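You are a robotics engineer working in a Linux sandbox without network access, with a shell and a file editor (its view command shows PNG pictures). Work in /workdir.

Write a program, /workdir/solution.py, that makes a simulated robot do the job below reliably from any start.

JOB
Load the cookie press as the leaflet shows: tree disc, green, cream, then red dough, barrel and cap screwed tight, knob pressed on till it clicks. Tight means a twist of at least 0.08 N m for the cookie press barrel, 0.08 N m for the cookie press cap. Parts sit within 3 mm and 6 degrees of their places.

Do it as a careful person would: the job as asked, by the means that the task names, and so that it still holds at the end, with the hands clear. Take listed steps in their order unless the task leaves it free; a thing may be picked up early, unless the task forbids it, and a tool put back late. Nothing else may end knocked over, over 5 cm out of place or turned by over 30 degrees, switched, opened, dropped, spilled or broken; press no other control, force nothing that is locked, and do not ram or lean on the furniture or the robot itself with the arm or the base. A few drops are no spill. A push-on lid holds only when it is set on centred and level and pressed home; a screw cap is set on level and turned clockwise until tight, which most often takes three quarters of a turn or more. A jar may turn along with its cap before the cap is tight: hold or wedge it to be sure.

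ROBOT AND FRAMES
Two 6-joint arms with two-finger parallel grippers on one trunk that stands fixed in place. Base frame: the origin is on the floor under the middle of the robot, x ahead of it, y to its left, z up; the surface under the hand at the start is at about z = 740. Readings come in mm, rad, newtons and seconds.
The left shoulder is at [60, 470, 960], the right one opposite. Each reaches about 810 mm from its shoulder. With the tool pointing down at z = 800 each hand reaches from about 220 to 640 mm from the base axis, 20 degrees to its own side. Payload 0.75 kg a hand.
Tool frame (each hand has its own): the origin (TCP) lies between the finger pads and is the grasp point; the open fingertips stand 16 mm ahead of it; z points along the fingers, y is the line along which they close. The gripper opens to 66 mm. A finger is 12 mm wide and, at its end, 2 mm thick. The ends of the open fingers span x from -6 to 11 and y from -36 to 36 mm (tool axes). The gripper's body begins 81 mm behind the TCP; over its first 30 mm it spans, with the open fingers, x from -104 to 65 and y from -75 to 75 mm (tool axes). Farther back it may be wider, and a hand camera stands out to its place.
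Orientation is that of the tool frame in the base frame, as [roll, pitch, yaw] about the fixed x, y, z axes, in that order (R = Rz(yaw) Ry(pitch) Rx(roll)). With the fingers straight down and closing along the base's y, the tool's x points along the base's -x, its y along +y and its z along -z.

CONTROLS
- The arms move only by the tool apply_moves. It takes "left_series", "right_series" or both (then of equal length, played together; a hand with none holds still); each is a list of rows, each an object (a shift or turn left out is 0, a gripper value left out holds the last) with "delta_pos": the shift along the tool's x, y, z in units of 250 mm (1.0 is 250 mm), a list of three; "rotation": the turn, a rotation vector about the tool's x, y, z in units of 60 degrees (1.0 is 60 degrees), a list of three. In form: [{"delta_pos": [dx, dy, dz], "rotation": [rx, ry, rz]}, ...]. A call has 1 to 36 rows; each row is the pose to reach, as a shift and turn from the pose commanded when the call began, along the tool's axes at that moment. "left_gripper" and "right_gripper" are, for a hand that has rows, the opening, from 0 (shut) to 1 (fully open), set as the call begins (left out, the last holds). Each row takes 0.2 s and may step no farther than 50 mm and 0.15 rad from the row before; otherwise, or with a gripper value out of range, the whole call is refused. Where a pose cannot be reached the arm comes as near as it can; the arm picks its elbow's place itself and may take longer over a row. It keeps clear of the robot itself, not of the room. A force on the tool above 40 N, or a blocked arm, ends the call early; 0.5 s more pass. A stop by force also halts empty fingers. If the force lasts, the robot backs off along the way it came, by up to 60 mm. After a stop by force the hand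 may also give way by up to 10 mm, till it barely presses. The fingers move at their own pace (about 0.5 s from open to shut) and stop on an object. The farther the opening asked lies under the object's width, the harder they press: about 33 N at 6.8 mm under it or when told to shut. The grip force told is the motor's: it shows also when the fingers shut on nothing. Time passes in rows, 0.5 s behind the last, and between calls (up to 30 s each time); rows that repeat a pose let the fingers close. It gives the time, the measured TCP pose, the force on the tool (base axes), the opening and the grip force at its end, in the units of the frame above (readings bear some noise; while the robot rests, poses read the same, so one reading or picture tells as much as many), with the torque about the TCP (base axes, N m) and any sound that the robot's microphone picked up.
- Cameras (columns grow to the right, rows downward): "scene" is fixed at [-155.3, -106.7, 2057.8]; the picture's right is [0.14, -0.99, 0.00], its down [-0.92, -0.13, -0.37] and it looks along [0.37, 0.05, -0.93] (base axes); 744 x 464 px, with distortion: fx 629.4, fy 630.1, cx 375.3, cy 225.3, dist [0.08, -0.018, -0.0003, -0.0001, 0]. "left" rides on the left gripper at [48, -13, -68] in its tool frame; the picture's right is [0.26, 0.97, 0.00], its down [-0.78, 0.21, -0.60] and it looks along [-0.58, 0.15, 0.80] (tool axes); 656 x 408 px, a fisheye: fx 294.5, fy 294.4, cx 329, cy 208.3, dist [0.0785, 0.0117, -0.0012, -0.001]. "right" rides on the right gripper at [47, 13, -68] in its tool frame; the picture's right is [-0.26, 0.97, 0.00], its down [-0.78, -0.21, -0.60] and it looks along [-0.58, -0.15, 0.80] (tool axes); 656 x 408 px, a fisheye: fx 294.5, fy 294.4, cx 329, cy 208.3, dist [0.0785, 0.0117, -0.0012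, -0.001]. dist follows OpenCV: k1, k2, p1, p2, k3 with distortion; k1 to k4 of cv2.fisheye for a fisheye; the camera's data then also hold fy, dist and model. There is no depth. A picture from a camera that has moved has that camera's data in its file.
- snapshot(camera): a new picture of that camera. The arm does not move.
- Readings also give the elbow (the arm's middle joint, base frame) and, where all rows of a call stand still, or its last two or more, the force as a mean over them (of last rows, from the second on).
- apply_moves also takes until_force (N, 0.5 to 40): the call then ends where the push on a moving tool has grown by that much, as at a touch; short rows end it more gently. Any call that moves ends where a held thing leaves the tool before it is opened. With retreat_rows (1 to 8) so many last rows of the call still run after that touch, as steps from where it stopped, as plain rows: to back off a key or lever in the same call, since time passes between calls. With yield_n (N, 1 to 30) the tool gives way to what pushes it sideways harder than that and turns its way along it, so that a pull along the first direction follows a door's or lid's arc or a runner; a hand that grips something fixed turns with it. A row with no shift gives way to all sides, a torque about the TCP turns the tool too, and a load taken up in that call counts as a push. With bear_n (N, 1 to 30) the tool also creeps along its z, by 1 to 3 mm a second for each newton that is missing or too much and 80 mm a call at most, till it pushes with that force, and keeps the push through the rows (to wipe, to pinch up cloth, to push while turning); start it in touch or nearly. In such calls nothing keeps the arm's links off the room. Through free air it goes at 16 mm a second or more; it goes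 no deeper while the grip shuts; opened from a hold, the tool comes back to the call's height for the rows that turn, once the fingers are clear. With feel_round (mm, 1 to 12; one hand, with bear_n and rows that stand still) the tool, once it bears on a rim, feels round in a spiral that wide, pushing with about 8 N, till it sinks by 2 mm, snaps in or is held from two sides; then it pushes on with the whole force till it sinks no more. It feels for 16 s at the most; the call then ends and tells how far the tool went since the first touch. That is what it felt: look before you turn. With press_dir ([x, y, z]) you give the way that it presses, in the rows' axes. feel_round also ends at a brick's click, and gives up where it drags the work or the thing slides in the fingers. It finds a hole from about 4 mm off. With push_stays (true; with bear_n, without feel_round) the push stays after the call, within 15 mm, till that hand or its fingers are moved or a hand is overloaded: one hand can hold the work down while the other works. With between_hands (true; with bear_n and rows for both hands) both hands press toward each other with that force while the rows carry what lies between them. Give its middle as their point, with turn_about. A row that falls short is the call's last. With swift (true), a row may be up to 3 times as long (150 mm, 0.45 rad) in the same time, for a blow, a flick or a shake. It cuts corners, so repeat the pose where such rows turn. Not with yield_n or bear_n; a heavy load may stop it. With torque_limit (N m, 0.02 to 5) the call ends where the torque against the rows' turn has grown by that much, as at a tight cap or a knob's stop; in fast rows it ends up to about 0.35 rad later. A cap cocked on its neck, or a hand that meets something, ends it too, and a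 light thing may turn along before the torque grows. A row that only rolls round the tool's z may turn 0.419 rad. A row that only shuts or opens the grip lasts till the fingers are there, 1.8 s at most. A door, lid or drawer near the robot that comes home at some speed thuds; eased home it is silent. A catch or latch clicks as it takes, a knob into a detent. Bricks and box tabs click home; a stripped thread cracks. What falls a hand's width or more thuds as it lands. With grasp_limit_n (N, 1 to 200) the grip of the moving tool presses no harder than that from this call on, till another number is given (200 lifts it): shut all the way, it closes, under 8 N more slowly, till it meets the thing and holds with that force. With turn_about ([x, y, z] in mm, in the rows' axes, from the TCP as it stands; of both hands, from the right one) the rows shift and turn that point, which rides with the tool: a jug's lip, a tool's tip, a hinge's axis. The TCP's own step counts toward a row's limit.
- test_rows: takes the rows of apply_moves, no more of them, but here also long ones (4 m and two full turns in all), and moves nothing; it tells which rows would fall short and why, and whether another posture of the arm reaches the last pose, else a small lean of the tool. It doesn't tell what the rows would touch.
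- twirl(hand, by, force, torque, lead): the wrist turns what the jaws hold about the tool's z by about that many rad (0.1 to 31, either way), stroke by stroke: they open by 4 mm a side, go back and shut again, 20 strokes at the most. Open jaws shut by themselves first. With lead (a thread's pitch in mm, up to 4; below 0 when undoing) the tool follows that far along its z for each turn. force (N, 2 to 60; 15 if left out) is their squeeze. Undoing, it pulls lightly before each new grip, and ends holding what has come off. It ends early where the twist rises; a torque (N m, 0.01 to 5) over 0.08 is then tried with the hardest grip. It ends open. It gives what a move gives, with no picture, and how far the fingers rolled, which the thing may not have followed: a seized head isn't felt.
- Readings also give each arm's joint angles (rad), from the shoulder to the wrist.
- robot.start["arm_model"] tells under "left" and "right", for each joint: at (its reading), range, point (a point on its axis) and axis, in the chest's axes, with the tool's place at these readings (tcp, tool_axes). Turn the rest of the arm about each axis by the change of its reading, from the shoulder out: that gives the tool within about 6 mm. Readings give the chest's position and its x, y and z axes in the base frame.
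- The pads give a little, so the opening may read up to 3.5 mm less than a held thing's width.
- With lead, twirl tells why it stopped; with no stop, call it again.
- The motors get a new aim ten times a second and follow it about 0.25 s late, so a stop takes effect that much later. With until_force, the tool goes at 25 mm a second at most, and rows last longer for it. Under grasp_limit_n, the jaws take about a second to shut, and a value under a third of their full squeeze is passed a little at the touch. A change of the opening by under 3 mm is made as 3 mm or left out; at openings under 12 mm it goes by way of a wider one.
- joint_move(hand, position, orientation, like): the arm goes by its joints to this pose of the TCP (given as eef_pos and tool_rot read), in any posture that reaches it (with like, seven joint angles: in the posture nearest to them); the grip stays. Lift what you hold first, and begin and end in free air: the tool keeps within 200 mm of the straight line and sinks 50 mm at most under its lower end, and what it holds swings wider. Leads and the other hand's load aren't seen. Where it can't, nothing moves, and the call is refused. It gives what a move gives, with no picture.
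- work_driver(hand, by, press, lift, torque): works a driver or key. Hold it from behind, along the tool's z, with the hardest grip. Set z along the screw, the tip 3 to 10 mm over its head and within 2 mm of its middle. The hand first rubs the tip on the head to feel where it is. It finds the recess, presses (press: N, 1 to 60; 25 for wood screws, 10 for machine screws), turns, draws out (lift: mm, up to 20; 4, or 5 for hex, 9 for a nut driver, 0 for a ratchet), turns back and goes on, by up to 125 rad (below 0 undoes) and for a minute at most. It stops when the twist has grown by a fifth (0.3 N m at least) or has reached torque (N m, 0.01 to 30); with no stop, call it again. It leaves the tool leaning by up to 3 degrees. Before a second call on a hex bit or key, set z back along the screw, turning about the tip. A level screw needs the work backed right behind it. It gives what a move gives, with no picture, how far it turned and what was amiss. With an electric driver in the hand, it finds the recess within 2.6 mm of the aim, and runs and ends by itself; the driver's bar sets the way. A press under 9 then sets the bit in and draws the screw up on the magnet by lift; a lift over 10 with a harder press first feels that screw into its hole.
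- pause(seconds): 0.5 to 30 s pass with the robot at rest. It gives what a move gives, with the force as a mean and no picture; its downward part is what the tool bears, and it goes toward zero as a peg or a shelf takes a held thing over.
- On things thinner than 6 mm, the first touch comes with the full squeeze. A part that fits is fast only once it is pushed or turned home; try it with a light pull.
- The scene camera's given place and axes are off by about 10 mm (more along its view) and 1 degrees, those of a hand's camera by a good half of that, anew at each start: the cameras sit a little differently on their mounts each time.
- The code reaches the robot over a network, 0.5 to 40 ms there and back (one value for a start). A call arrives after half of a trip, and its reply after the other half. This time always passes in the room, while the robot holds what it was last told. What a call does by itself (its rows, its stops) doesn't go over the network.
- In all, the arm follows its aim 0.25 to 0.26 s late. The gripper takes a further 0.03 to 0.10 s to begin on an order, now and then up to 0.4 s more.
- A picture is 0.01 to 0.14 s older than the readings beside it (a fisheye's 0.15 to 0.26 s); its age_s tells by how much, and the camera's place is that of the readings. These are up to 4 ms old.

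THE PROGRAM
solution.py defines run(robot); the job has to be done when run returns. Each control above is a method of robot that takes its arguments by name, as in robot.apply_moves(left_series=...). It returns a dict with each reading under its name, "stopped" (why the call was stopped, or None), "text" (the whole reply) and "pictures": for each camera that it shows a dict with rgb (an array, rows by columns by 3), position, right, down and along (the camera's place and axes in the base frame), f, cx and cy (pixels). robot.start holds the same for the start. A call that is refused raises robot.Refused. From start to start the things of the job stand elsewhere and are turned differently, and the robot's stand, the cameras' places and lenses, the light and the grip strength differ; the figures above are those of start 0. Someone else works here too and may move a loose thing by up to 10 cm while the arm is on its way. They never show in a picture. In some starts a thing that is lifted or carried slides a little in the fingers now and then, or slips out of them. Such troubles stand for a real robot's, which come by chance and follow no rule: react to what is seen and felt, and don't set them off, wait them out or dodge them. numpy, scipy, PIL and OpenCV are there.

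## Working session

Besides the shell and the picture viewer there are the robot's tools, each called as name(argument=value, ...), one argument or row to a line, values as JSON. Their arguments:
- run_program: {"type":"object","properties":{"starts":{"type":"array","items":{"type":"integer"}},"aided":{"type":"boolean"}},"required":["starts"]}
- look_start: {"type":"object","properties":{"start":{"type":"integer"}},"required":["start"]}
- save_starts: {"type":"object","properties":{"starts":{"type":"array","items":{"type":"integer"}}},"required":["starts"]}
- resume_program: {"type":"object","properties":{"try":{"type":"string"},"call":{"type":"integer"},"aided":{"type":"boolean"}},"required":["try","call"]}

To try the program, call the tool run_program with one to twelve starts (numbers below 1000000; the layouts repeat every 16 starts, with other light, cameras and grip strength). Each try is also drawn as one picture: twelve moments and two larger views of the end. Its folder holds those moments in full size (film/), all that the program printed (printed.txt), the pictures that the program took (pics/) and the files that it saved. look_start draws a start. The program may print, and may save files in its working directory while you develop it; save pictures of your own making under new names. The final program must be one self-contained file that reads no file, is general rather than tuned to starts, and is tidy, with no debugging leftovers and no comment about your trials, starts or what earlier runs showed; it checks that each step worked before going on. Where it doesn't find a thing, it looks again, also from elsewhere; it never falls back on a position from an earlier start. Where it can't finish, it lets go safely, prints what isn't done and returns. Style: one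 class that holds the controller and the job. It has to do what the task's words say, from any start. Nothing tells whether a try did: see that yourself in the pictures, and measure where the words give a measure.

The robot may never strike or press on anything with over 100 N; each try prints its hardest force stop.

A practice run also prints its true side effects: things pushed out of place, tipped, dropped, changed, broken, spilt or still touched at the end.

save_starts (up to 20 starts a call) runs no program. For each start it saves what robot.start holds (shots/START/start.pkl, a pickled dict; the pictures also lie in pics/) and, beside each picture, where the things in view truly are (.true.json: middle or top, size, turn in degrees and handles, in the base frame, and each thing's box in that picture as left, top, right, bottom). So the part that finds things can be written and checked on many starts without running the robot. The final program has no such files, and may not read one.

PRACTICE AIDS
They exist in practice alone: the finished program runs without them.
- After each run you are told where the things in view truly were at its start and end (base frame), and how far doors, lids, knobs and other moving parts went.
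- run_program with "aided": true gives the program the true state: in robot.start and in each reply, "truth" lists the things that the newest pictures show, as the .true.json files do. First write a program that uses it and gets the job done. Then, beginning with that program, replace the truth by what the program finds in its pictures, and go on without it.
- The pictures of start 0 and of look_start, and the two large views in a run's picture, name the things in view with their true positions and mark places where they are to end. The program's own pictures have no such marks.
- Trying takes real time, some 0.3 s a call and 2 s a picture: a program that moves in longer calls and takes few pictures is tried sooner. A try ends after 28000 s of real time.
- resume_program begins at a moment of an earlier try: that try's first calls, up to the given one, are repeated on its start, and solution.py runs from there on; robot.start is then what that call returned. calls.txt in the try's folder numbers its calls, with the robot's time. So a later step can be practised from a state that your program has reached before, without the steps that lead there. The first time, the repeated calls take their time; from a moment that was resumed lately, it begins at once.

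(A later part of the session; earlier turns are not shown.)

```bash
cd /workdir; cat src/40_find.py src/50_plan.py
```

```text
# ---------------------------------------------------------------- finding parts

# Each part's shape and its tint: log red/green, log blue/green and log green against the board's blue.
PARTS = {"disc": ("disc", (-0.61, -0.27, 4.87)), "flower": ("disc", (0.67, 0.04, 4.3)),
         "star": ("disc", (0.0, -0.7, 5.1)), "green": ("dough", (-0.32, -0.31, 4.89)),
         "red": ("dough", (0.49, 0.09, 4.51)), "foot": ("foot", (0.15, -0.15, 4.25)),
         "cap": ("cap", (0.24, -0.24, 4.47)), "knob": ("knob", (-0.07, 0.1, 4.1)),
         "plunger": ("plunger", (-0.09, 0.08, 5.17)), "cream": ("dough", (-0.11, -0.02, 5.2)),
         "barrel": ("barrel", (-0.15, 0.14, 4.82))}
# The pale parts have to be told apart finely, while glare changes the yellow of the star disc a lot.
TINT_SPREADS = {"star": (0.13, 0.2, 0.3), **dict.fromkeys(("barrel", "cream", "plunger"), (0.075, 0.08, 0.17))}
# The hue, as the first two entries of a tint, of what may be seen down the barrel.
HUES = {"disc": (-0.4, -0.2), "green": (-0.27, -0.28), "cream": (0.0, -0.14), "red": (0.52, 0.05)}
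OVER_WOOD = np.array([0.08, -0.12, -0.05])  # how the clear barrel's tint changes off the board
BOARD_RGB = np.array([80.0, 115.0, 160.0])
PEDESTAL = 10.0
# Angles between a part's axis and the vertical at which it can rest, the likeliest first.
RESTS = {"foot": (0, np.pi, 1.84), "disc": (0,), "barrel": (np.pi / 2, 0, np.pi), "dough": (0, np.pi / 2),
         "plunger": (0, 1.726), "cap": (0, np.pi, np.pi / 2), "knob": (0, np.pi, 1.27), "press": (0, 1.655)}
ASLANT = 0.5  # the angle of a short part that has tipped over the board's edge


def on_board(board, point, margin=0.0):
    local = (point[..., :2] - board[:2]) @ turn(2, board[2])[:2, :2]
    return (abs(local) < BOARD_HALF - margin).all(-1)


def depth_below(shape, axis):
    """How far a shape with this axis reaches below its middle."""
    r, z = shape.skin.T
    return (r * norm(axis[:2]) - (z - shape.height / 2) * axis[2]).max()


def resting(shape, spot, floor, tilt=0.0, azimuth=0.0):
    """A body that rests on a floor at that height, with its middle over the spot."""
    axis = heading(azimuth) * np.sin(tilt) + UP * np.cos(tilt)
    return make_body(shape, np.r_[spot[:2], floor + depth_below(shape, axis)] - axis * shape.height / 2, axis)


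def come_to_rest(body):
    """The resting pose on the board that is nearest to a body's pose."""
    tilts = RESTS[body.shape.kind] + (np.pi,) * (body.shape.kind == "dough")
    tilt = min(tilts, key=lambda t: abs(np.cos(t) - body.axis[2]))
    return resting(body.shape, middle(body), BOARD_Z, tilt, np.arctan2(body.axis[1], body.axis[0]))


def find_balance(views, board):
    """Gains that give the board its known colour in one camera, where there is no glare on it."""
    patches = lattice(turn(2, board[2]), (150, 380, 0), 15) + np.r_[board[:2], BOARD_Z]
    colours = np.vstack([sample(view.image, project(view, patches))[in_sight(view, patches)] for view in views])
    return BOARD_RGB / np.median(colours[blueness(colours) > np.percentile(blueness(colours), 60)], 0)


def tints(views, points):
    """The tint of each point: its median over the views that see it."""
    seen = []
    for view in views:
        pixels = project(view, points)
        colours = sample(view.image, pixels) * view.arm.balance
        seen.append(np.where(sample(view.free, pixels)[..., None] > 0, colours, np.inf))
    ranked = np.sort(seen, 0)
    count = np.isfinite(ranked).sum(0, keepdims=True)
    rgb = np.log(np.take_along_axis(ranked, count // 2, 0)[0].clip(0, 1e4) + 15)
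    return np.stack([rgb[..., 0] - rgb[..., 1], rgb[..., 2] - rgb[..., 1], rgb[..., 1]], -1)


def likeness(tint, name):
    return np.exp(-0.5 * norm((tint - PARTS[name][1]) / TINT_SPREADS.get(name, (0.13, 0.11, 0.3))) ** 2)


def overexposed(view, points):
    """Which of the points are too bright for their hue to be told well; the red gives out first."""
    return sample(view.image, project(view, points))[..., 0] > 250


def share_of(hue, view, points, margin):
    """The share of the points that show a hue in a view."""
    margin = margin * np.where(overexposed(view, points), 1.7, 1.0)
    return (in_sight(view, points) & (norm(tints([view], points)[:, :2] - HUES[hue]) < margin)).mean()


def is_missing(body, view):
    """Whether the view shows bare board where the body should hide it."""
    points = ring(body, 2, 0.7 * body.shape.radius)
    red, blue, green = tints([view], points).T
    return ((blue > 0.12) & (blue - red > 0.33) & (green > 4.35) & ~overexposed(view, points)).mean() > 0.75


def tint_map(views, board):
    """Tints over the board and the table round it, at the height of the parts."""
    grid = level_grid(np.arange(-240, 208, 3.0), np.arange(-520, 520, 3.0), 767.0)
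    grid = grid @ turn(2, board[2]).T + np.r_[board[:2], 0]
    return grid, tints(views, grid)


def likely_spots(name, grid, tint, taken, slack=1.0):
    """Up to five spots that have the part's tint, away from the bodies that are known."""
    score = likeness(tint, name) ** (1 / slack ** 2)
    for body in taken:
        for height in np.linspace(0, body.shape.height, 7):
            score[norm(grid[..., :2] - on_axis(body, height)[:2]) < body.shape.radius + 3] = 0
    size = 6.0 if name in ("foot", "barrel") else 3.0
    score, spots = cv2.GaussianBlur(score, (0, 0), size) - cv2.GaussianBlur(score, (0, 0), 3 * size), []
    least = max(0.25 * score.max(), 0.03)
    while len(spots) < 5 and score.max() > least:
        spots.append(grid[np.unravel_index(score.argmax(), score.shape)])
        score[norm(grid - spots[-1]) < 45] = 0
    return spots


def level_axes(body):
    """Axes whose z is up and whose x lies under the body's own axis."""
    return turn(2, np.arctan2(body.axis[1], body.axis[0]))


def settle_fit(body, views, others, reaches=(5, 3, 2, 2)):
    """Fits a body that rests on something; one that stands on an end is held upright."""
    tilt = 0.002 if abs(body.axis[2]) > 0.999 else 0.1
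    return fit_body(body, views, (10, 10, 0.7 + 10 * tilt, 0.002 if tilt < 0.1 else 0.2, tilt, 0.2), level_axes(body),
                    others, reaches)


def sure_match(shape):
    """The share of its outline that a part shows when it is well found; the clear barrel shows less."""
    return 0.36 if shape.kind in ("barrel", "press") else 0.5


def nearest_views(views, spot):
    return sorted(views, key=lambda view: norm(view.eye - spot) + (0 if in_sight(view, spot) else 1000))[:6]


def rest_at(shape, spot, views, board, others):
    """The resting pose near a spot that best explains the pictures."""
    kind, best, reach = shape.kind, None, 28 if shape.radius > 30 else 14
    views = nearest_views(views, spot)
    floors = [BOARD_Z + PEDESTAL, BOARD_Z, TABLE_Z] if kind == "disc" else [BOARD_Z, TABLE_Z]
    if on_board(board, spot, 30):
        floors.pop()
    for tilt in RESTS[kind] + (() if on_board(board, spot, 30) or shape.height > 40 else (ASLANT,)):
        whole = np.pi if tilt == np.pi / 2 and kind in ("barrel", "dough") else 2 * np.pi
        found = []
        for azimuth in np.arange(0, whole, 9.0 / shape.height + 0.07) if np.sin(tilt) > 0.01 else [0.0]:
            body = resting(shape, spot, floors[0], tilt, azimuth)
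            shifts = lattice(level_axes(body), (reach + 0.35 * shape.height * np.sin(tilt), reach, 0), 2.0)
            shifts = np.vstack([shifts + UP * (floor - floors[0]) for floor in floors])
            found.append(search_body(body, views, shifts))
        for body in sorted(found, key=lambda b: -b.support)[:2]:
            body = settle_fit(body, views, others)
            if tilt == ASLANT and on_board(board, middle(body), 5):
                continue
            if best is None or body.match > best.match + (0.02 if tilt == RESTS[kind][0] else 0.07):
                best = body
        if best.match > sure_match(shape) + (0 if on_board(board, middle(best), 5) else 0.2):
            break
    return best


def clear_tint(body, views, board):
    """How well the tints along a body's axis suit the clear barrel, from 0 to 1."""
    points = on_axis(body, np.linspace(8, 117, 16)[:, None])
    tint = tints(nearest_views(views, middle(body)), points) - OVER_WOOD * ~on_board(board, points)[:, None]
    return likeness(tint, "barrel").mean()


def find_part(name, old, views, board, chart, others):
    """The best body for a part among the spots of its tint, or None.

    One that was seen before is also sought where it was, and on the table round the board, up to the leaflet.
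    The brightest parts may be overexposed, so they are sought by a looser tint in the end.
    """
    shape, best = old.shape if old else SHAPES[PARTS[name][0]], None
    grid, tint = chart
    spots = likely_spots(name, grid[:-9], tint[:-9], others)
    if old:
        beside = np.where(on_board(board, grid)[..., None], 0, tint - OVER_WOOD * (name == "barrel"))
        spots += [middle(old)] + likely_spots(name, grid, beside, others)[:3]
    if name in ("cream", "plunger"):
        spots += likely_spots(name, grid[:-9], tint[:-9], others, 2.0)[:3]
    for spot in spots:
        body = rest_at(shape, spot, views, board, others)
        sharp = body.match > sure_match(shape) + (0.12 if shape.height < 40 else 0)
        if name == "barrel":
            body.match += 0.25 * (clear_tint(body, views, board) - 0.3)
        if best is None or body.match > best.match + 0.03:
            best = body
        if sharp and best.match > sure_match(shape):
            break
    return best if best is not None and best.match > max(0.65 * sure_match(shape), 0.32) else None


def find_again(old, views, others):
    """A part in the pose that it had, close to its last place, or None. The clear barrel is sought farther."""
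    reach = 110 if old.doubt and old.shape.kind == "barrel" else 14
    views = nearest_views(views, middle(old))
    body = settle_fit(search_body(old, views, lattice(np.eye(3), (reach, reach, 0), 2.0)), views, others)
    return body if body.match > sure_match(old.shape) else None


# ---------------------------------------------------------------- planning

# The hand as boxes in tool axes: x range, z range, how far each reaches beyond a pad, and whether it spans both sides.
HAND_BOXES = np.array([(-3, 10, 5, 16, 5, 0), (-11, 15, -15, 5, 13, 0), (-20, 21, -40, -15, 24, 0),
                       (-45, 28, -75, -40, 32, 1), (-108, 69, -111, -76, 46, 2), (-119, 60, -220, -100, 46, 2),
                       (36, 78, -97, -57, 0, 2)], float)
# The hand as spheres that keep off the robot itself: x, y, z, radius, and the share of the opening that adds to y.
HAND_BALLS = np.array([(3, -3.5, 3, 21, 0.5), (0, 2.5, -40, 35, 0.5), (-98, 10, -105, 19, 0), (0, 62, -93, 30, 0),
                       (54, 0, -79, 15, 0), (-5, 0, -178, 48, 0)])
# Grasps: a height on the part's axis, the tool's lean from that axis, and that point's x and z in tool axes.
# The first grasp of each kind is the one with which the part is fitted to the press.
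LEANS = np.radians(np.arange(-170, 181, 10))
GRASPS = {
    "foot": [(20, lean, 3, 9) for lean in LEANS],
    "disc": [(1.5, 0, 3.5, 15.5)] + [(1.5, lean, 4, 16.5) for lean in LEANS[15:20]],
    "barrel": [(121, 0, 1, 0)] + [(62.5 + 30 * np.cos(lean), lean, 3, z) for lean in LEANS for z in (10, 3)],
    "dough": [(22, 0, 2, 10)] + [(14, lean, 3, 8) for lean in LEANS],
    "plunger": [(88, 0, 2, 4)] + [(45, lean, 3, 8) for lean in LEANS],
    "cap": [(10, 0, 1, 10)] + [(10, lean, 4, 11) for lean in LEANS],
    "knob": [(21, 0, 2, 8)] + [(21, lean, 3, 8) for lean in LEANS],
    "press": [(112, lean, 3, 3) for lean in LEANS],
}
# The width at which each kind is held, the squeeze, and the opening with which the hand comes and goes.
GRIPS = {"foot": (54.8, 20, 66), "disc": (45.6, 10, 66), "barrel": (45.4, 200, 66), "dough": (36.8, 5, 62),
         "plunger": (11.4, 200, 44), "cap": (54.0, 200, 66), "knob": (39.4, 200, 64), "press": (45.4, 200, 66)}


def balls_of(bodies):
    """Spheres (x, y, z, radius) that cover the bodies."""
    balls = [[*on_axis(body, z), r + body.doubt] for body in bodies for z, r in body.shape.balls]
    return np.array(balls).reshape(-1, 4)


def from_trunk(points):
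    """Distance of points from the robot's own platform and from the columns of its shoulders."""
    x, y, z = np.moveaxis(points, -1, 0)
    return np.minimum(np.hypot(np.maximum(x - 172, 0), np.maximum(z - 830, 0)), np.hypot(x - 50, abs(y) - 470) - 85)


def headroom(board, points):
    """Distance of points from the board, the table, the leaflet behind them and the robot."""
    x, z = points[..., 0], points[..., 2]
    leaflet = np.maximum(0.81 * (board[0] + board[3] - x) + 0.58 * (z - TABLE_Z), z - 1015)
    floor = np.where(on_board(board, points, -4), BOARD_Z, TABLE_Z)
    return np.minimum(z - floor, np.minimum(from_trunk(points) - 3, leaflet))


def clearance(p, axes, width, balls, board):
    """Least distance of the hand from the spheres and from the room, for each of many poses."""
    x0, x1, z0, z1, beyond, solid = HAND_BOXES.T
    y0, y1 = np.where(solid > 0, 0, width / 2), np.where(solid > 1, 33, width / 2) + beyond
    corners = [(x, y + width / 2, z) for hull in FINGER_HULLS for x, y, z in hull]
    corners += [(x, y1[i], z) for i in (4, 5, 6) for x in (x0[i], x1[i]) for z in (z0[i], z1[i])]
    corners = np.unique(np.vstack([corners, np.array(corners) * [1, -1, 1]]), axis=0)
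    gap = headroom(board, p[:, None] + corners @ np.swapaxes(axes, 1, 2)).min(1)
    for side in (-1, 1):
        centres = (HAND_BALLS[:, :3] + np.outer(HAND_BALLS[:, 4], [0, width, 0])) * [1, side, 1]
        centres = p[:, None] + centres @ np.swapaxes(axes, 1, 2)
        gap = np.minimum(gap, (from_trunk(centres) - HAND_BALLS[:, 3]).min(1) - 6)
    x, y, z = np.moveaxis((balls[:, :3] - p[:, None]) @ axes, -1, 0)
    for box in zip(x0, x1, y0, y1, z0, z1):
        outside = sum((v - v.clip(box[2 * i], box[2 * i + 1])) ** 2 for i, v in enumerate((x, abs(y), z)))
        gap = np.minimum(gap, (np.sqrt(outside) - balls[:, 3]).min(1, initial=np.inf) - 3)
    return gap


def posture_cost(arm, p, axes, spare=0.0):
    """Zero for easy postures, rising near the joints' limits, infinite beyond them."""
    q = inverse(arm.hand, p - arm.model[9:12], axes) - arm.model[:6]
    low = np.maximum(JOINT_LOW, [-9, -9, 0.55, -9, 0.15, -9])
    room = np.nan_to_num(np.minimum(q - low, JOINT_HIGH - q).min(-1), nan=-1) - spare
    return np.where(room > 0, np.maximum(0.3 - room, 0), np.inf)


def pose_cost(arm, p, axes, width, balls, board, spare=0.0):
    """How awkward each tool pose is: by its tilt, for the joints, for stops met there and for lack of room."""
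    p, axes = np.broadcast_arrays(p[..., None], axes)
    p, cost = p[..., 0], np.where(axes[..., 2, 2] < -0.15, 0.3 * (1 + axes[..., 2, 2]) + abs(axes[..., 2, 1]), np.inf)
    for lift in (0, 55):
        able = np.isfinite(cost)
        cost[able] += posture_cost(arm, p[able] + UP * lift, axes[able], spare)
    able = np.isfinite(cost)
    cost[able] += np.where(np.isfinite(posture_cost(arm, p[able] - axes[able][..., 2] * 52, axes[able])), 0, np.inf)
    for spot, stopped in arm.stops:
        cost += 0.6 * ((norm(p - spot) < 50) & ((axes * stopped).sum((-1, -2)) > 2.75))
    able = np.isfinite(cost)
    gap = clearance(p[able], axes[able], width, balls, board) - 20 * spare
    cost[able] += np.where(gap > 0, np.maximum(6 - gap, 0) * 0.04, np.inf)
    return cost


def grasp_poses(body, grasps, turns):
    """Tool poses for each grasp and each turn about the body's axis; at turn 0 the fingers close level."""
    height, lean, x, z = np.array(grasps, float).T
    own = level_axes(body) @ turn(1, np.arccos(np.clip(body.axis[2], -1, 1)))
    axes = own @ turn(2, np.array(turns)) @ turn(1, np.pi - lean)[:, None]
    pads = axes[..., 0] * x[:, None, None] + axes[..., 2] * z[:, None, None]
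    return on_axis(body, height[:, None, None]) - pads, axes


def grasped(shape, grasp):
    """The body, in tool axes, as a grasp is meant to hold it."""
    height, lean, x, z = GRASPS[shape.kind][grasp]
    axis = np.array([-np.sin(lean), 0, -np.cos(lean)])
    return make_body(shape, np.array([x, 0, z]) - axis * height, axis)


def tool_for(held, target, axes):
    """The tool pose nearest to axes that puts a body, given in tool axes, on its target pose."""
    pivot = np.cross(axes @ held.axis, target.axis)
    axes = rot(unit(pivot) * np.arctan2(norm(pivot), axes @ held.axis @ target.axis)) @ axes
    return target.base - axes @ held.base, axes


def turns_for(body, fine):
    """The turns about a body's axis from which it is worth trying to take it."""
    if abs(body.axis[2]) > 0.99:
        return np.arange(0, 2 * np.pi, np.pi / (18 if fine else 8))
    near = np.arange(-0.5, 0.51, 0.1) if fine else np.zeros(1)
    return np.r_[near, near + np.pi]


def free_spots(board, pitch):
    return lattice(turn(2, board[2]), (120, 350, 0), pitch) + np.r_[board[:2], 0]


def elbow_room(body, spots, balls):
    """The gap between the spheres and a body that is shifted to each of the spots."""
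    own = balls_of([body])
    centres = own[:, :3] + spots[:, None]
    return (norm(centres[:, :, None] - balls[:, :3]) - own[:, 3, None] - balls[:, 3]).min((1, 2), initial=np.inf)


def place_costs(arms, body, spots, balls, board):
    """For a body resting on each spot: the cost of each arm's and grasp's best turn, and that turn."""
    grasps, turns = GRASPS[body.shape.kind], turns_for(body, False)
    p, axes = grasp_poses(body, grasps, turns)
    cost = np.stack([pose_cost(arm, p + spots[:, None, None], axes, GRIPS[body.shape.kind][2], balls, board, 0.06)
                     for arm in arms], 1)
    gap = elbow_room(body, spots, balls)
    crowding = np.where(gap > 15, np.maximum(70 - gap, 0) * 0.004, np.inf)
    return cost.min(-1) + crowding[:, None, None], turns[cost.argmin(-1)]


def plan_hop(arms, bodies, balls, board, fitter=None, spot_cost=None, held=None):
    """The next pick and place on the cheapest way to a goal, over any number of regrasps by either arm.

    The goal is the fitting grasp of the arm fitter, or else to stand upright where spot_cost is low. Bodies are
    the poses in which the part may be thought to lie; held is (arm, grasp) when it is in a hand already.
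    """
    shape, spots = bodies[0].shape, free_spots(board, 30.0)
    grasps, (width, _, opening) = GRASPS[shape.kind], GRIPS[shape.kind]
    poses = [grasp_poses(body, grasps, turns_for(body, True)) for body in bodies]
    # As a last resort the hand comes with a narrow opening, and nearer to the leaflet than is sure to be free.
    ways = [(opening, 0, 0.0)] + [(min(width + 11, opening), 14 * i, 1.5 + i) for i in range(5)]
    if held is None:
        picks = np.array([[[pose_cost(arm, *pose, gape, balls, board + [0, 0, 0, nearer]) + toll for pose in poses]
                           for arm in arms] for gape, nearer, toll in ways])
    else:
        picks = np.full((1, 2, 1, len(grasps), 1), np.inf)
        picks[0, arms.index(held[0]), 0, held[1]] = 0
    ending = np.full((2, len(grasps)), np.inf)
    if fitter is not None:
        ending[arms.index(fitter), 0] = 0
    rests, costs, turns, remaining, best = [], [], [], ending, None
    for tilt in (None, *sorted(RESTS[shape.kind], key=np.sin)):
        if tilt is not None:
            for azimuth in np.arange(0, 6.28, np.pi / 4) if np.sin(tilt) > 0.01 else [0.0]:
                body = resting(shape, np.zeros(2), BOARD_Z, tilt, azimuth)
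                some = spots[::4] if tilt else spots
                cost, angle = place_costs(arms, body, some, balls, board)
                rests += [(body, spot) for spot in some]
                costs, turns = costs + list(cost), turns + list(angle)
            table, goal = np.array(costs), np.full(len(rests), np.inf)
            if spot_cost is not None:
                goal[:len(spots)] = spot_cost(spots)
            for _ in range(5):
                onward = table + np.minimum(goal, 1 + (table + remaining).min((1, 2)))[:, None, None]
                remaining = np.minimum(ending, onward.min(0))
        total = picks.min(0) + remaining[:, None, :, None]
        if total.min() < (0.8 if tilt is None else np.inf):
            best = np.unravel_index(total.argmin(), total.shape)
            break
    if best is None:
        return None
    a, b, g, t = best
    hop = Record(arm=arms[a], body=bodies[b], grasp=g, axes=poses[b][1][g, t], place=None,
                 opening=ways[picks[:, a, b, g, t].argmin()][0])
    if np.isinf(ending[a, g]):
        n = onward[:, a, g].argmin()
        hop.place = placed(*rests[n], np.eye(3))
        hop.place_axes = grasp_poses(hop.place, grasps[g:g + 1], [turns[n][a, g]])[1][0, 0]
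    return hop


def station_cost(arm, spots, low, high):
    """How awkward it is for an arm to work straight down over each spot, between two heights of the TCP."""
    azimuth = np.array([bearing(arm.hand, spot) for spot in spots])
    cost = sum(posture_cost(arm, spots * [1, 1, 0] + UP * z, pointing(azimuth), 0.2) for z in (low, high))
    return np.where(spots[:, 0] > 285, cost, np.inf)
```

```bash
cd /workdir; ls runs/054_start156/pics | grep png | sed -n '50,100p' | tr '\n' ' '; cat dev.py | head -80; cat devwrap.py; cat tools/f.sh; cat tools/brief.sh
```

```text
205_left.png 207_left.png 209_left.png 218_left.png 228_left.png 230_left.png 238_left.png 247_left.png 249_left.png 257_left.png 259_left.png 285_left.png 287_left.png 289_left.png 292_left.png 296_left.png 298_left.png 300_left.png 302_left.png 305_left.png 309_right.png 311_right.png 313_right.png 316_right.png 320_right.png 322_right.png 324_right.png 326_right.png 329_right.png 333_left.png 335_left.png 337_left.png 340_left.png 343_left.png 345_left.png 348_left.png 351_left.png 353_left.png 356_right.png 358_right.png 362_right.png 365_right.png 367_right.png 369_right.png 372_right.png 376_right.png 379_left.png 381_left.png 383_left.png 386_left.png 390_left.png import sys,copy,time,traceback,pickle; sys.path.insert(0,'/workdir')
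import press; from press import *; from rec import *
np.set_printoptions(precision=1,suppress=True,linewidth=220)
NAMES={'foot':'press foot','disc':'tree disc','barrel':'barrel','green':'green dough','cream':'cream dough','red':'red dough','plunger':'plunger','cap':'press cap','knob':'knob','flower':'flower','star':'star disc'}
def short(k):
    for n,v in NAMES.items():
        if v in k: return n
def bs(b): return '%s t%.1f%s'%(b.base,np.degrees(np.arccos(np.clip(b.axis[2],-1,1))),' m%.2f'%b.match if hasattr(b,'match') else '')
def hs(b): return '%s lean%.1f'%(b.base,np.degrees(np.arctan2(-b.axis[0],-b.axis[2])))
def fmt(x):
    if isinstance(x,Record):
        if hasattr(x,'hand'): return x.hand
        if hasattr(x,'place'): return 'hop(%s g%d%s -> %s)'%(x.arm.hand,x.grasp,' lean%.0f'%np.degrees(GRASPS[x.body.shape.kind][x.grasp][1]),bs(x.place) if x.place else None)
        if hasattr(x,'shape'): return bs(x)
        return 'v%d'%getattr(x,'n',-1)
    if isinstance(x,(list,tuple)): return '['+','.join(fmt(v) for v in x[:4])+']'
    if isinstance(x,np.ndarray): return str(x) if x.size==3 else '.'
    if isinstance(x,float): return '%.2f'%x
    return 'fn' if callable(x) else str(x)
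class Dev(CookiePressLoader):
    depth=0
    def __init__(s,robot,log='log.txt'):
        s.f=open(log,'w'); s.n=0; s.seen={}; s.views=[]; s.fits=[]; s.t0=time.time(); super().__init__(robot)
    def say(s,*a): print('%4d %6.1f'%(getattr(s.robot,'i',None) if isinstance(s.robot,Replay) else len(s.robot.calls),s.reply['time_s']),'  '*s.depth,*a,file=s.f,flush=True)
    def note(s,r):
        super().note(r)
        if r['stopped']: s.say('STOPPED',r['stopped'])
        if 'heard' in r['text']: s.say('HEARD',r['text'][r['text'].find('heard'):])
    def snap(s,arm):
        v=super().snap(arm); v.n=len(s.views); v.call=(s.robot.i if isinstance(s.robot,Replay) else len(s.robot.calls))-1
        r=s.robot.calls[v.call][2]; T={short(t['name']):t for t in r.get('truth') or [] if short(t['name'])}
        s.views.append(dict(call=v.call,hand=arm.hand,q=v.q,width=v.width,truth=T))
        held=[a.held.name for a in s.arms if a.held]
        for n,t in T.items():
            c=np.array(t['centre']); o=s.seen.get(n)
            if n not in held and o is not None and (norm(c-o[0])>2.5 or abs(t['tilt']-o[1])>2): s.say('   TRUTH',n,o[0],'->',c,'tilt',t['tilt'],'(v%d)'%v.n)
            s.seen[n]=(c,t['tilt'])
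        for a in s.arms:
            if a.held and a.held.name in T and s.board is not None and a is arm:
                t=T[a.held.name]; p,R=tool_pose(a); s.say('   truth in hand',R.T@(s.tomodel(t['centre'])-p),'tilt',t['tilt'],'w',a.width)
        return v
    def tomodel(s,p):
        if not hasattr(s,'tb'): s.tb=[t for k,t in s.robot.truth.items() if 'board' in k][0]
        return turn(2,s.board[2]-np.radians(s.tb['yaw']+90))@(np.array(p,float)-np.r_[s.tb['centre'][:2],0])+np.r_[s.board[:2],0]
    def save(s): pickle.dump(dict(views=s.views,fits=s.fits,arms=s.arms,board=s.board),open('dev.pkl','wb'))
def wrap(name,post=None,enter=False):
    f=getattr(CookiePressLoader,name,None)
    if f is None: return
    def g(s,*a,**k):
        args=' '.join(fmt(x) for x in a)
        if enter: s.say('>',name,args)
        s.depth+=enter
        try: r=f(s,*a,**k)
        except Exception as e: s.depth-=enter; s.say('!',name,args,repr(e)[:120] if isinstance(e,RuntimeError) else traceback.format_exc()); raise
        s.depth-=enter; s.last=r
        if not enter or r is not None or post: s.say('=',name,'' if enter else args,'' if r is None else '-> '+fmt(r),post(s,*a) if post else '')
        return r
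    setattr(Dev,name,g)
for n in 'fit_disc fit_barrel move_press fit_dough fit_plunger fit_cap fit_knob pick put inspect present enter screw_down clamp_rod unclamp_rod look_for recover look_round take_hold tamp free_hands stand_down make_room'.split(): wrap(n,enter=True)
for n in 'refit plan sink locate seated in_mouth'.split(): wrap(n)
wrap('survey',lambda s:' '.join('\n      %s %s'%(n,bs(b)) for n,b in s.parts.items())+' real %.0f'%(time.time()-s.t0),True)
wrap('foot_follows',lambda s,a:str(getattr(s,'overlap','')),True)
wrap('at_seat',lambda s,n:'rise %.1f'%(s.last.base[2]-s.press.base[2]-SEATS[n]))
wrap('gauge',lambda s,a,v:hs(a.held.body)+' mid %s m%.2f'%(middle(a.held.body),a.held.body.match))
wrap('grip',lambda s,a,*x:'w %.1f z %.1f'%(a.width,tool_pose(a)[0][2]))
wrap('bear',lambda s,a,*x:'z %.1f F %s'%(s.height_of(a),s.reply[a.hand+'_wrist_force']))
_ease=CookiePressLoader.ease
def ease(s,arm,p,axes,*a,**k):
    _ease(s,arm,p,axes,*a,**k); s.say('   ease',tool_pose(arm)[0]-p)
Dev.ease=ease
_play=CookiePressLoader.play
def play(s,arm,goals,**k):
    _play(s,arm,goals,**k)
    if arm.push and arm.held and len(goals)>3: s.say('   twist lag %.0f z %.1f w %.1f'%((arm.goal-arm.q)[5]*1000*SIDE[arm.hand],s.height_of(arm),arm.width))
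Dev.play=play
def drive(robot):
    r=Recorder(robot); m=Dev(r); fb=press.fit_body
    def fit(body,views,spread,axes=np.eye(3),others=(),reaches=(5,3,2,2)):
        b=fb(body,views,spread,axes,others,reaches)
        if m.parts or m.pedestals: 
import sys; sys.path.insert(0,'/workdir')
import dev
def run(robot): dev.drive(robot)
#!/bin/bash
awk -v a=$2 -v b=$3 '$1>=a && $1<=b' runs/$1/log.txt | cut -c1-150 | grep -v 'ease\|= grip\|twist\|in_mouth\|> free_h\|> recover'${4:+"\|$4"} | sed 's/^ *\([0-9]*\) *[0-9.]* */\1 /; s/  */ /g'
#!/bin/bash
for d in runs/$1_*; do echo "== $d $(tail -1 $d/printed.txt)"; grep '^ *[0-9]* *[0-9.]* *! \(fit\|rec\)\|> tamp\|STOPPED\|= screw_down\|= foot_follows\|> look_\|> make_room\|Traceback' $d/log.txt | cut -c1-110 | sed 's/^ *\([0-9]*\) *[0-9.]* */\1 /; s/= screw_down -> /sd/; s/= foot_follows -> /ff/; s/STOPPED stopped in row [0-9]* //; s/; the commanded.*//; s/Trouble//; s/ *$//' | tr '\n' '|' | cut -c1-1200; echo; done
```

```bash
cd /workdir; ./py - <<'E'
import cv2,numpy as np,glob
ns=[257,259,285,287,289,292]
ims=[cv2.imread(glob.glob('runs/054_start156/pics/%03d_*.png'%n)[0]) for n in ns]
for n,i in zip(ns,ims): cv2.putText(i,str(n),(5,25),0,0.8,(0,255,255),2)
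cv2.imwrite('/tmp/m.png',np.vstack([np.hstack(ims[i:i+2]) for i in (0,2,4)]))
E
```

```text
(no output)
```

View /tmp/m.png

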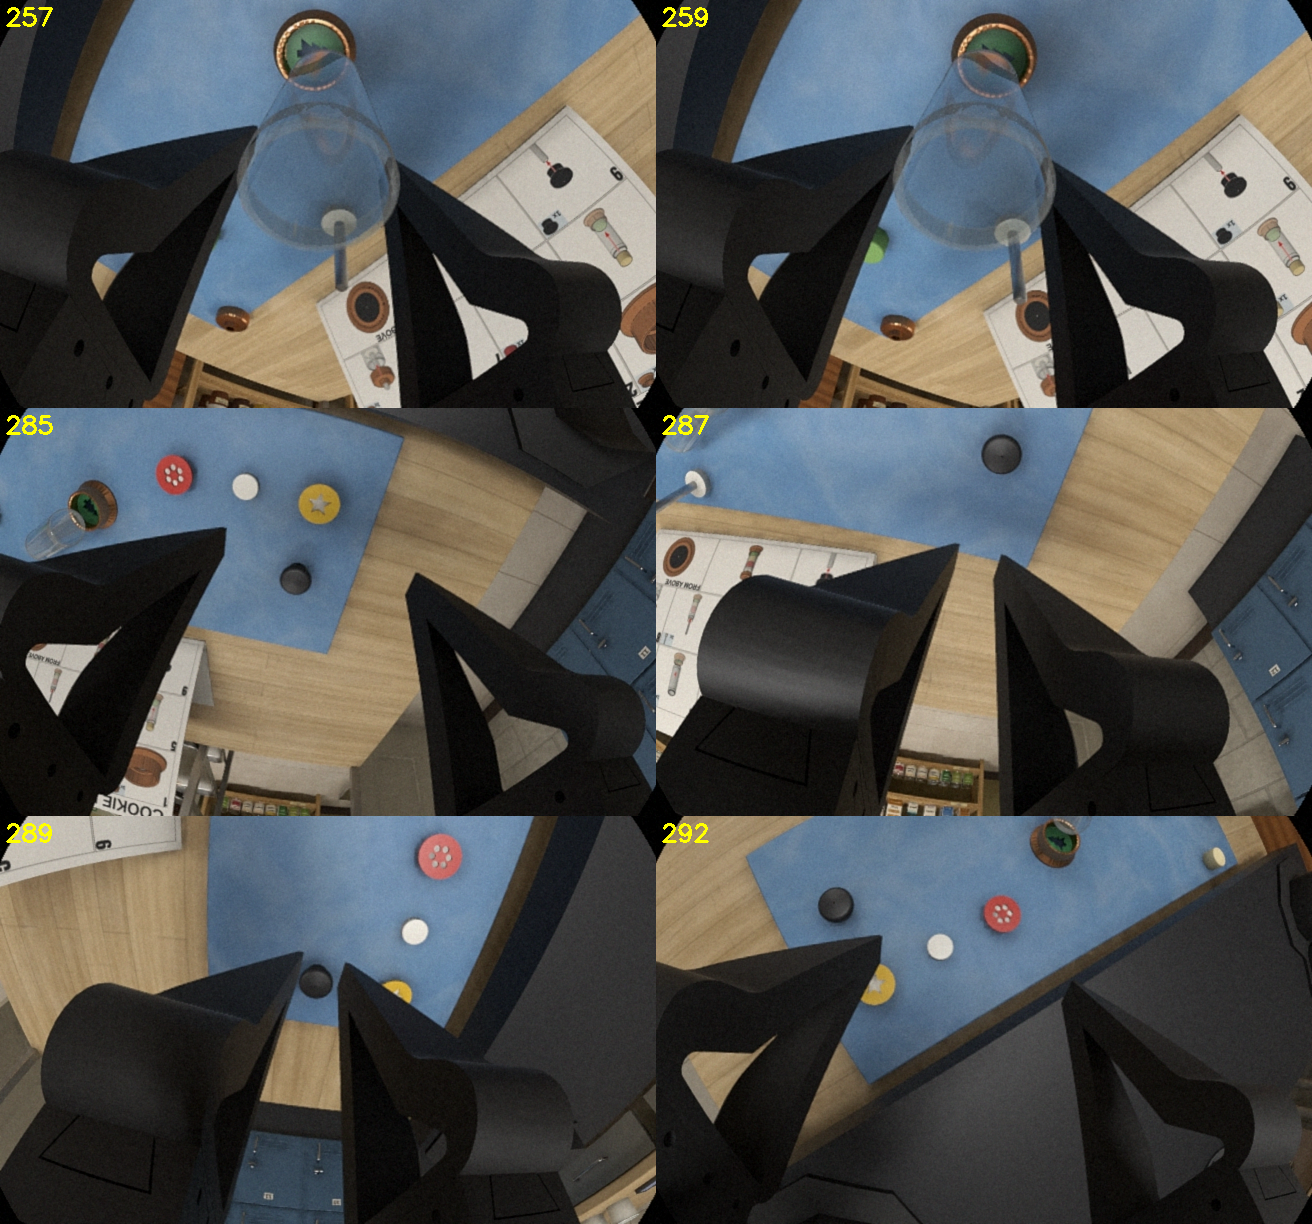

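```bash
cd /workdir; cp solution.py /tmp/final_054.py; cat > solution.py <<'E'
def run(robot):
    for cam in ("left", "scene"):
        r = robot.snapshot(camera=cam)
        for t in r.get("truth") or []:
            if "barrel" in t["name"] or "foot" in t["name"] or "tree" in t["name"]:
                print(cam, t["name"], t["centre"], t["tilt"])
    print({k: v for k, v in robot.start.items() if k.startswith("left_")})
E
```

```text
(no output)
```

resume_program(
  try="054_start156",
  call=231,
  aided=true,
)

```text
start 156: the program ran to its end; ended at 475 s after 2 calls; force stops 0; side effects: press barrel is still touched; picture: runs/055_start156/film.png
truly, at the start (base frame, mm): cookie press foot middle [340.0, -17.0, 764.0], turned 153.0 degrees; tree disc middle [285.0, 195.0, 761.0], turned -50.0 degrees; chilled green dough middle [377.0, -244.0, 764.0], turned -1.0 degrees; chilled cream dough middle [222.0, -334.0, 764.0], turned 57.0 degrees; chilled red dough middle [341.0, -409.0, 764.0], turned -5.0 degrees; cookie press plunger middle [480.0, -122.0, 800.0], turned 98.0 degrees; cookie press barrel middle [485.0, -20.0, 772.0], turned 67.0 degrees; cookie press cap middle [504.0, -388.0, 763.0], turned 93.0 degrees; cookie press knob middle [383.0, 274.0, 764.0], turned -50.0 degrees; flower disc middle [285.0, 110.0, 761.0], turned -50.0 degrees; blue work board middle [355.0, -50.0, 750.0], turned -90.0 degrees; star disc middle [285.0, 280.0, 761.0], turned -50.0 degrees; cookie press leaflet middle [662.0, -56.0, 873.0], turned -86.0 degrees
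truly, at the end (base frame, mm): cookie press foot middle [342.0, -13.0, 764.0], turned 142.0 degrees; tree disc middle [342.0, -12.0, 762.0], turned -45.0 degrees; chilled green dough middle [377.0, -244.0, 764.0], turned -1.0 degrees; chilled cream dough middle [222.0, -334.0, 764.0], turned 57.0 degrees; chilled red dough middle [341.0, -409.0, 764.0], turned -5.0 degrees; cookie press plunger middle [480.0, -122.0, 800.0], turned 98.0 degrees; cookie press barrel middle [343.0, -11.0, 846.0], turned -156.0 degrees; cookie press cap middle [504.0, -388.0, 763.0], turned 93.0 degrees; cookie press knob middle [383.0, 274.0, 764.0], turned -50.0 degrees; blue work board middle [355.0, -50.0, 750.0], turned -90.0 degrees; flower disc middle [285.0, 110.0, 761.0], turned -50.0 degrees; cookie press leaflet middle [662.0, -56.0, 873.0], turned -86.0 degrees; star disc middle [285.0, 280.0, 761.0], turned -50.0 degrees
left cookie press foot [342.0, -13.0, 764.0] 0
left tree disc [342.0, -12.0, 762.0] 0
left cookie press barrel [343.0, -11.0, 846.0] 1
scene cookie press foot [342.0, -13.0, 764.0] 0
scene tree disc [342.0, -12.0, 762.0] 0
scene cookie press barrel [343.0, -11.0, 846.0] 1
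{'left_eef_pos': [341.3, -19.7, 904.0], 'left_tool_rot': [-3.124, 0.019, 2.107], 'left_wrist_force': [-5.3, 8.9, 0.1], 'left_wrist_torque': [0.13, -0.01, -0.04], 'left_width': 44.8, 'left_grip_force': 25.7, 'left_joint angles': [1.044, 0.827, 0.0, 0.796, 0.017, 1.499, 0.007], 'left_elbow': [191.2, 244.0, 1118.9]}
```

```bash
cd /workdir; cp /tmp/final_054.py solution.py; cat src/30_camera.py; ls runs/054_start156/pics | head -12; cat runs/054_start156/pics/257_left.json
```

```text
# ---------------------------------------------------------------- pictures


def camera_pose(arm, q):
    p, axes = tool_pose(arm, q)
    return p + axes @ (arm.mount[0] + arm.model[12:15]), axes @ rot(arm.model[15:18]) @ arm.mount[1]


def make_view(arm, picture):
    image = cv2.GaussianBlur(np.asarray(picture["rgb"], np.float32), (0, 0), 0.7)
    view = Record(arm=arm, q=arm.q, width=arm.width, image=image, edges=None, k=np.array(picture["dist"]),
                  f=np.array([picture["f"], picture["fy"]]), c=np.array([picture["cx"], picture["cy"]]))
    place_camera(view)
    mask_fingers(view)
    return view


def place_camera(view):
    view.eye, view.axes = camera_pose(view.arm, view.q)


def in_tool_axes(view):
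    """The same view, with the camera's place given in the axes of its own tool."""
    p, axes = tool_pose(view.arm, view.q)
    return Record(**{**vars(view), "eye": (view.eye - p) @ axes, "axes": axes.T @ view.axes})


def project(view, points):
    """Pixels of points in the base frame, through the fisheye lens."""
    local = (points - view.eye) @ view.axes
    r = norm(local[..., :2]) + 1e-9
    angle = np.minimum(np.arctan2(r, local[..., 2]), 1.6)
    s, k = angle ** 2, view.k
    bent = angle * (1 + s * (k[0] + s * (k[1] + s * (k[2] + s * k[3]))))
    return local[..., :2] * (bent / r)[..., None] * view.f + view.c


def mask_fingers(view, bodies=()):
    """Marks the pixels that show the room: not the fingers, the lens's dark rim, or the given bodies."""
    free = np.zeros(view.image.shape[:2], np.uint8)
    cv2.circle(free, tuple(int(v) for v in view.c), 335, 1, -1)
    p, axes = tool_pose(view.arm, view.q)
    covers = [outline(body, view.eye)[0] for body in bodies]
    for hull, sign in itertools.product(FINGER_HULLS, (-1, 1)):
        corners = (np.array(hull) + [0, view.width / 2, 0]) * [1, sign, 1]
        chords = corners[None] - corners[:, None]
        points = corners[:, None, None] + chords[:, :, None] * np.linspace(0, 0.5, 4)[:, None]
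        covers.append(points.reshape(-1, 3) @ axes.T + p)
    for points in covers:
        cv2.fillConvexPoly(free, cv2.convexHull(project(view, points).astype(np.int32)), 0)
    view.free = cv2.erode(free, np.ones((7, 7), np.uint8), borderValue=0)


def sample(image, pixels):
    flat = pixels.reshape(-1, 2).astype(np.float32)
    padded = np.vstack([flat, np.zeros((-len(flat) % 256 + 256, 2), np.float32)]).reshape(-1, 256, 2)
    values = cv2.remap(image, padded, None, cv2.INTER_LINEAR)
    return values.reshape(-1, *image.shape[2:])[:len(flat)].reshape(pixels.shape[:-1] + image.shape[2:])


def in_sight(view, points):
    """Which of the points fall on pixels that show the room."""
    return sample(view.free, project(view, points)) > 0


def across(view, points, tangents):
    """Pixels of outline points, and the direction across the outline there."""
    pixels = project(view, points)
    along = unit(project(view, points + tangents * 0.1) - pixels)
    return pixels, np.stack([-along[..., 1], along[..., 0]], -1)


def find_edges(view, points, tangents, reach, board=False, masked=True):
    """Looks across an outline for the nearest clear edge; for the board, for the end of the blue."""
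    pixels, normals = across(view, points, tangents)
    height, width = view.free.shape
    seen = in_sight(view, points) if masked else (abs(pixels - view.c) < [width / 2 - 12, height / 2 - 12]).all(1)
    points, pixels, normals = points[seen], pixels[seen], normals[seen]
    steps = np.arange(-reach - 1.5, reach + 1.6, 0.5)
    lines = pixels[:, None] + steps[:, None] * normals[:, None]
    colours = sample(view.image, lines)
    change = (colours[:, 4:] - colours[:, :-4]) / 2
    if board:
        slope = np.maximum(change[..., 0] - change[..., 2], 0) * (sample(view.free, lines[:, 2:-2]) > 0)
    else:
        slope = norm(change)
    peak = (slope[:, 1:-1] >= slope[:, :-2]) & (slope[:, 1:-1] >= slope[:, 2:])
    merit = peak * slope[:, 1:-1] ** (2 if board else 0.5) * np.exp(-0.5 * (steps[3:-3] / (0.6 * reach)) ** 2)
    best = merit.argmax(1)
    a, b, c = (slope[np.arange(len(best)), best + i] for i in range(3))
    strength = np.where(merit.max(1, initial=0) > 0, b, 0)
    slopes = ((project(view, points + np.eye(3)[:, None] * 0.01) - pixels) * normals).sum(2).T * 100
    return Record(points=points, slopes=slopes, weight=strength ** 2 / (strength ** 2 + (100 if board else 16)),
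                  offset=steps[best + 3] + 0.25 * (a - c) / np.minimum(a - 2 * b + c, -1e-6))


def edge_support(view, points, tangents, shifts, masked=True):
    """For each shift of an outline: the summed evidence of edges along it, and how many points are in view."""
    if view.edges is None:
        gx, gy = (cv2.Sobel(view.image, cv2.CV_32F, *order) / 8 for order in ((1, 0), (0, 1)))
        view.edges = cv2.GaussianBlur(np.stack([(gx * gx - gy * gy).sum(2), 2 * (gx * gy).sum(2)], -1), (0, 0), 0.8)
    normals = across(view, points, tangents)[1]
    pixels = project(view, points + shifts[:, None])
    doubled = np.c_[normals[:, 0] ** 2 - normals[:, 1] ** 2, 2 * normals[:, 0] * normals[:, 1]]
    energy = (sample(view.edges, pixels) * doubled).sum(2)
    size = np.sqrt(abs(energy))
    seen = sample(view.free, pixels) > 0 if masked else np.ones(energy.shape, bool)
    return (np.where(energy > 0, 1, -0.5) * size / (size + 6) * seen).sum(1), seen.sum(1)


def lattice(axes, reach, step):
    """Shifts along the given axes, up to reach either way."""
    ranges = [np.arange(-int(r / step), int(r / step) + 1) * step for r in reach]
    return np.array(list(itertools.product(*ranges)), float) @ axes.T


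def level_grid(xs, ys, z):
    return np.stack(np.meshgrid(xs, ys, z, indexing="ij"), -1)[:, :, 0]


def robust_step(rows, offsets, weights, scale, stiffness, drift):
    """Least-squares step that plays down outliers; a prior of that stiffness pulls the drift back."""
    step = np.zeros(rows.shape[1])
    for width in (3 * scale, 1.5 * scale, scale, scale):
        w = weights / (1 + ((offsets - rows @ step) / width) ** 2) / scale ** 2
        step = np.linalg.solve(rows.T @ (rows * w[:, None]) + np.diag(stiffness),
                               rows.T @ (w * offsets) - stiffness * drift)
    return step


def fit_body(body, views, spread, axes=np.eye(3), others=(), reaches=(5, 3, 2, 2)):
    """Moves a body onto its edges. The spread of three shifts and three turns along axes says how freely."""
    body, drift, stiffness = make_body(body.shape, body.base, body.axis), np.zeros(6), 1 / np.array(spread, float) ** 2
    for reach in reaches:
        centre = middle(body)
        found = [find_edges(view, *outline(body, view.eye, others), reach) for view in views]
        rows = np.vstack([np.hstack([f.slopes @ axes, np.cross(f.points - centre, f.slopes) @ axes]) for f in found])
        offsets, weights = np.concatenate([f.offset for f in found]), np.concatenate([f.weight for f in found])
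        step = robust_step(rows, offsets, weights * 0.3, 0.3 * reach, stiffness, drift)
        drift += step
        body.axis = rot(axes @ step[3:]) @ body.axis
        body.base = centre + axes @ step[:3] - body.axis * body.shape.height / 2
    body.match = (weights * np.exp(-0.5 * ((offsets - rows @ step) / 0.7) ** 2)).sum() / (len(offsets) + 10)
    return body


def search_body(body, views, shifts, others=()):
    """The shifted copy of a body whose outline has the best support."""
    outlines, merit = [[v[::2] for v in outline(body, view.eye, others)] for view in views], []
    for some in np.array_split(shifts, len(shifts) // 2000 + 1):
        support, count = np.sum([edge_support(view, *points, some) for view, points in zip(views, outlines)], 0)
        merit = np.r_[merit, support / (count + 20)]
    best = make_body(body.shape, body.base + shifts[merit.argmax()], body.axis)
    best.support = merit.max()
    return best


# ---------------------------------------------------------------- calibration

# Expected size of the errors: joint offsets, sag, shift of the shoulder, shift and turn of the camera.
MODEL_SPREAD = np.array([0.04, 0.04, 0.04, 0.07, 0.05, 0.07] + [0.015] * 3 + [3.0] * 3 + [5.0] * 3 + [0.015] * 3)


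def blueness(image):
    return (image[..., 2] - image[..., 0]) / (image[..., 2] + image[..., 0] + 100)


def find_board(views):
    """Rough place of the board, where it covers the most blue: x, y, yaw, and how far behind the leaflet begins.

    What counts as blue is taken from each camera's own pictures, since the light and the cameras have a cast.
    """
    grid = level_grid(np.arange(0, 1000, 10.0), np.arange(-800, 800, 10.0), BOARD_Z)
    votes = np.zeros(grid.shape[:2], np.float32)
    for hand in SIDE:
        own = [view for view in views if view.arm.hand == hand]
        blue = np.array([blueness(sample(view.image, project(view, grid))) for view in own])
        seen = np.array([in_sight(view, grid) for view in own])
        votes += (np.where(blue > np.percentile(blue[seen], (15, 95)).mean(), 1, -1) * seen).sum(0)
    cover = cv2.blur(np.sign(votes), (81, 33), borderType=cv2.BORDER_CONSTANT)
    return np.r_[grid[np.unravel_index(cover.argmax(), cover.shape)][:2], 0.0, LEAFLET_BEHIND]


def finger_edges(view):
    p, axes = tool_pose(view.arm, view.q)
    points, tangents = finger_outline(view.width)
    return points @ axes.T + p, tangents @ axes.T


def find_mount(arm, views):
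    """Shifts the camera on its mount until the fingers' edges fall where the pictures show them."""
    shifts = lattice(np.eye(3), (11, 11, 15), 1.0)
    support = sum(edge_support(view, *finger_edges(view), shifts @ tool_pose(arm, view.q)[1].T, masked=False)[0]
                  for view in views)
    arm.model[12:15] -= shifts[support.argmax()]
    for view in views:
        place_camera(view)
        mask_fingers(view)


def camera_slopes(view):
    """Shift and turn of the camera for each entry of its arm's model."""
    rows = []
    for step in np.eye(len(MODEL_SPREAD)) * 1e-6:
        eye, axes = camera_pose(Record(hand=view.arm.hand, mount=view.arm.mount, model=view.arm.model + step), view.q)
        rows.append(np.r_[eye - view.eye, unrot(axes @ view.axes.T)] * 1e6)
    return np.array(rows).T


def calibrate(arms, views, board, landmarks, reaches):
    """Adjusts both arms' models, the board and the upright landmarks to the edges in all views."""
    size = len(MODEL_SPREAD)
    spread = np.r_[MODEL_SPREAD, MODEL_SPREAD, 100, 100, 0.1, np.tile([20, 20, 0.3], len(landmarks))]
    for reach in reaches:
        blocks = []
        for view in views:
            first, slopes = size * arms.index(view.arm), camera_slopes(view)
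            near = min(reach, 4)
            features = [("fingers", find_edges(view, *finger_edges(view), near, masked=False)),
                        ("board", find_edges(view, *board_outline(board, view.eye), reach, board=True))]
            features += [(i, find_edges(view, *outline(body, view.eye), near)) for i, body in enumerate(landmarks)]
            for owner, f in features:
                rows = np.zeros((len(f.offset), len(spread)))
                rows[:, first:first + size] = -np.hstack([f.slopes, np.cross(f.points - view.eye, f.slopes)]) @ slopes
                if owner == "fingers":
                    rows[:, first:first + 12] = 0
                elif owner == "board":
                    rows[:, 2 * size:2 * size + 2] = f.slopes[:, :2]
                    rows[:, 2 * size + 2] = np.cross(f.points - np.r_[board[:2], 0], f.slopes)[:, 2]
                else:
                    rows[:, 2 * size + 3 + 3 * owner:2 * size + 6 + 3 * owner] = f.slopes
                scale = 0.25 * (reach if owner == "board" else near)
                blocks.append((rows / scale, f.offset / scale, f.weight * 0.2))
        drift = np.r_[arms[0].model, arms[1].model, np.zeros(len(spread) - 2 * size)]
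        step = robust_step(*(np.concatenate(v) for v in zip(*blocks)), 1.0, 1 / spread ** 2, drift)
        for i, arm in enumerate(arms):
            arm.model += step[i * size:(i + 1) * size]
        board[:3] += step[2 * size:2 * size + 3]
        for body, shift in zip(landmarks, step[2 * size + 3:].reshape(-1, 3)):
            body.base[:2] += shift[:2]
        for view in views:
            place_camera(view)
    for view in views:
        mask_fingers(view)

000_left.json
000_left.png
000_right.json
000_right.png
000_scene.json
000_scene.png
010_left.json
010_left.png
012_left.json
012_left.png
015_left.json
015_left.png
{"position": [323.4, 12.4, 1002.6], "right": [0.7047, 0.709, -0.0267], "down": [0.5703, -0.5436, 0.6158], "along": [0.4222, -0.4492, -0.7874], "f": 294.5, "cx": 329.0, "cy": 208.3, "fy": 294.4, "dist": [0.0785, 0.0117, -0.0012, -0.001], "model": "fisheye", "age_s": 0.238}
```

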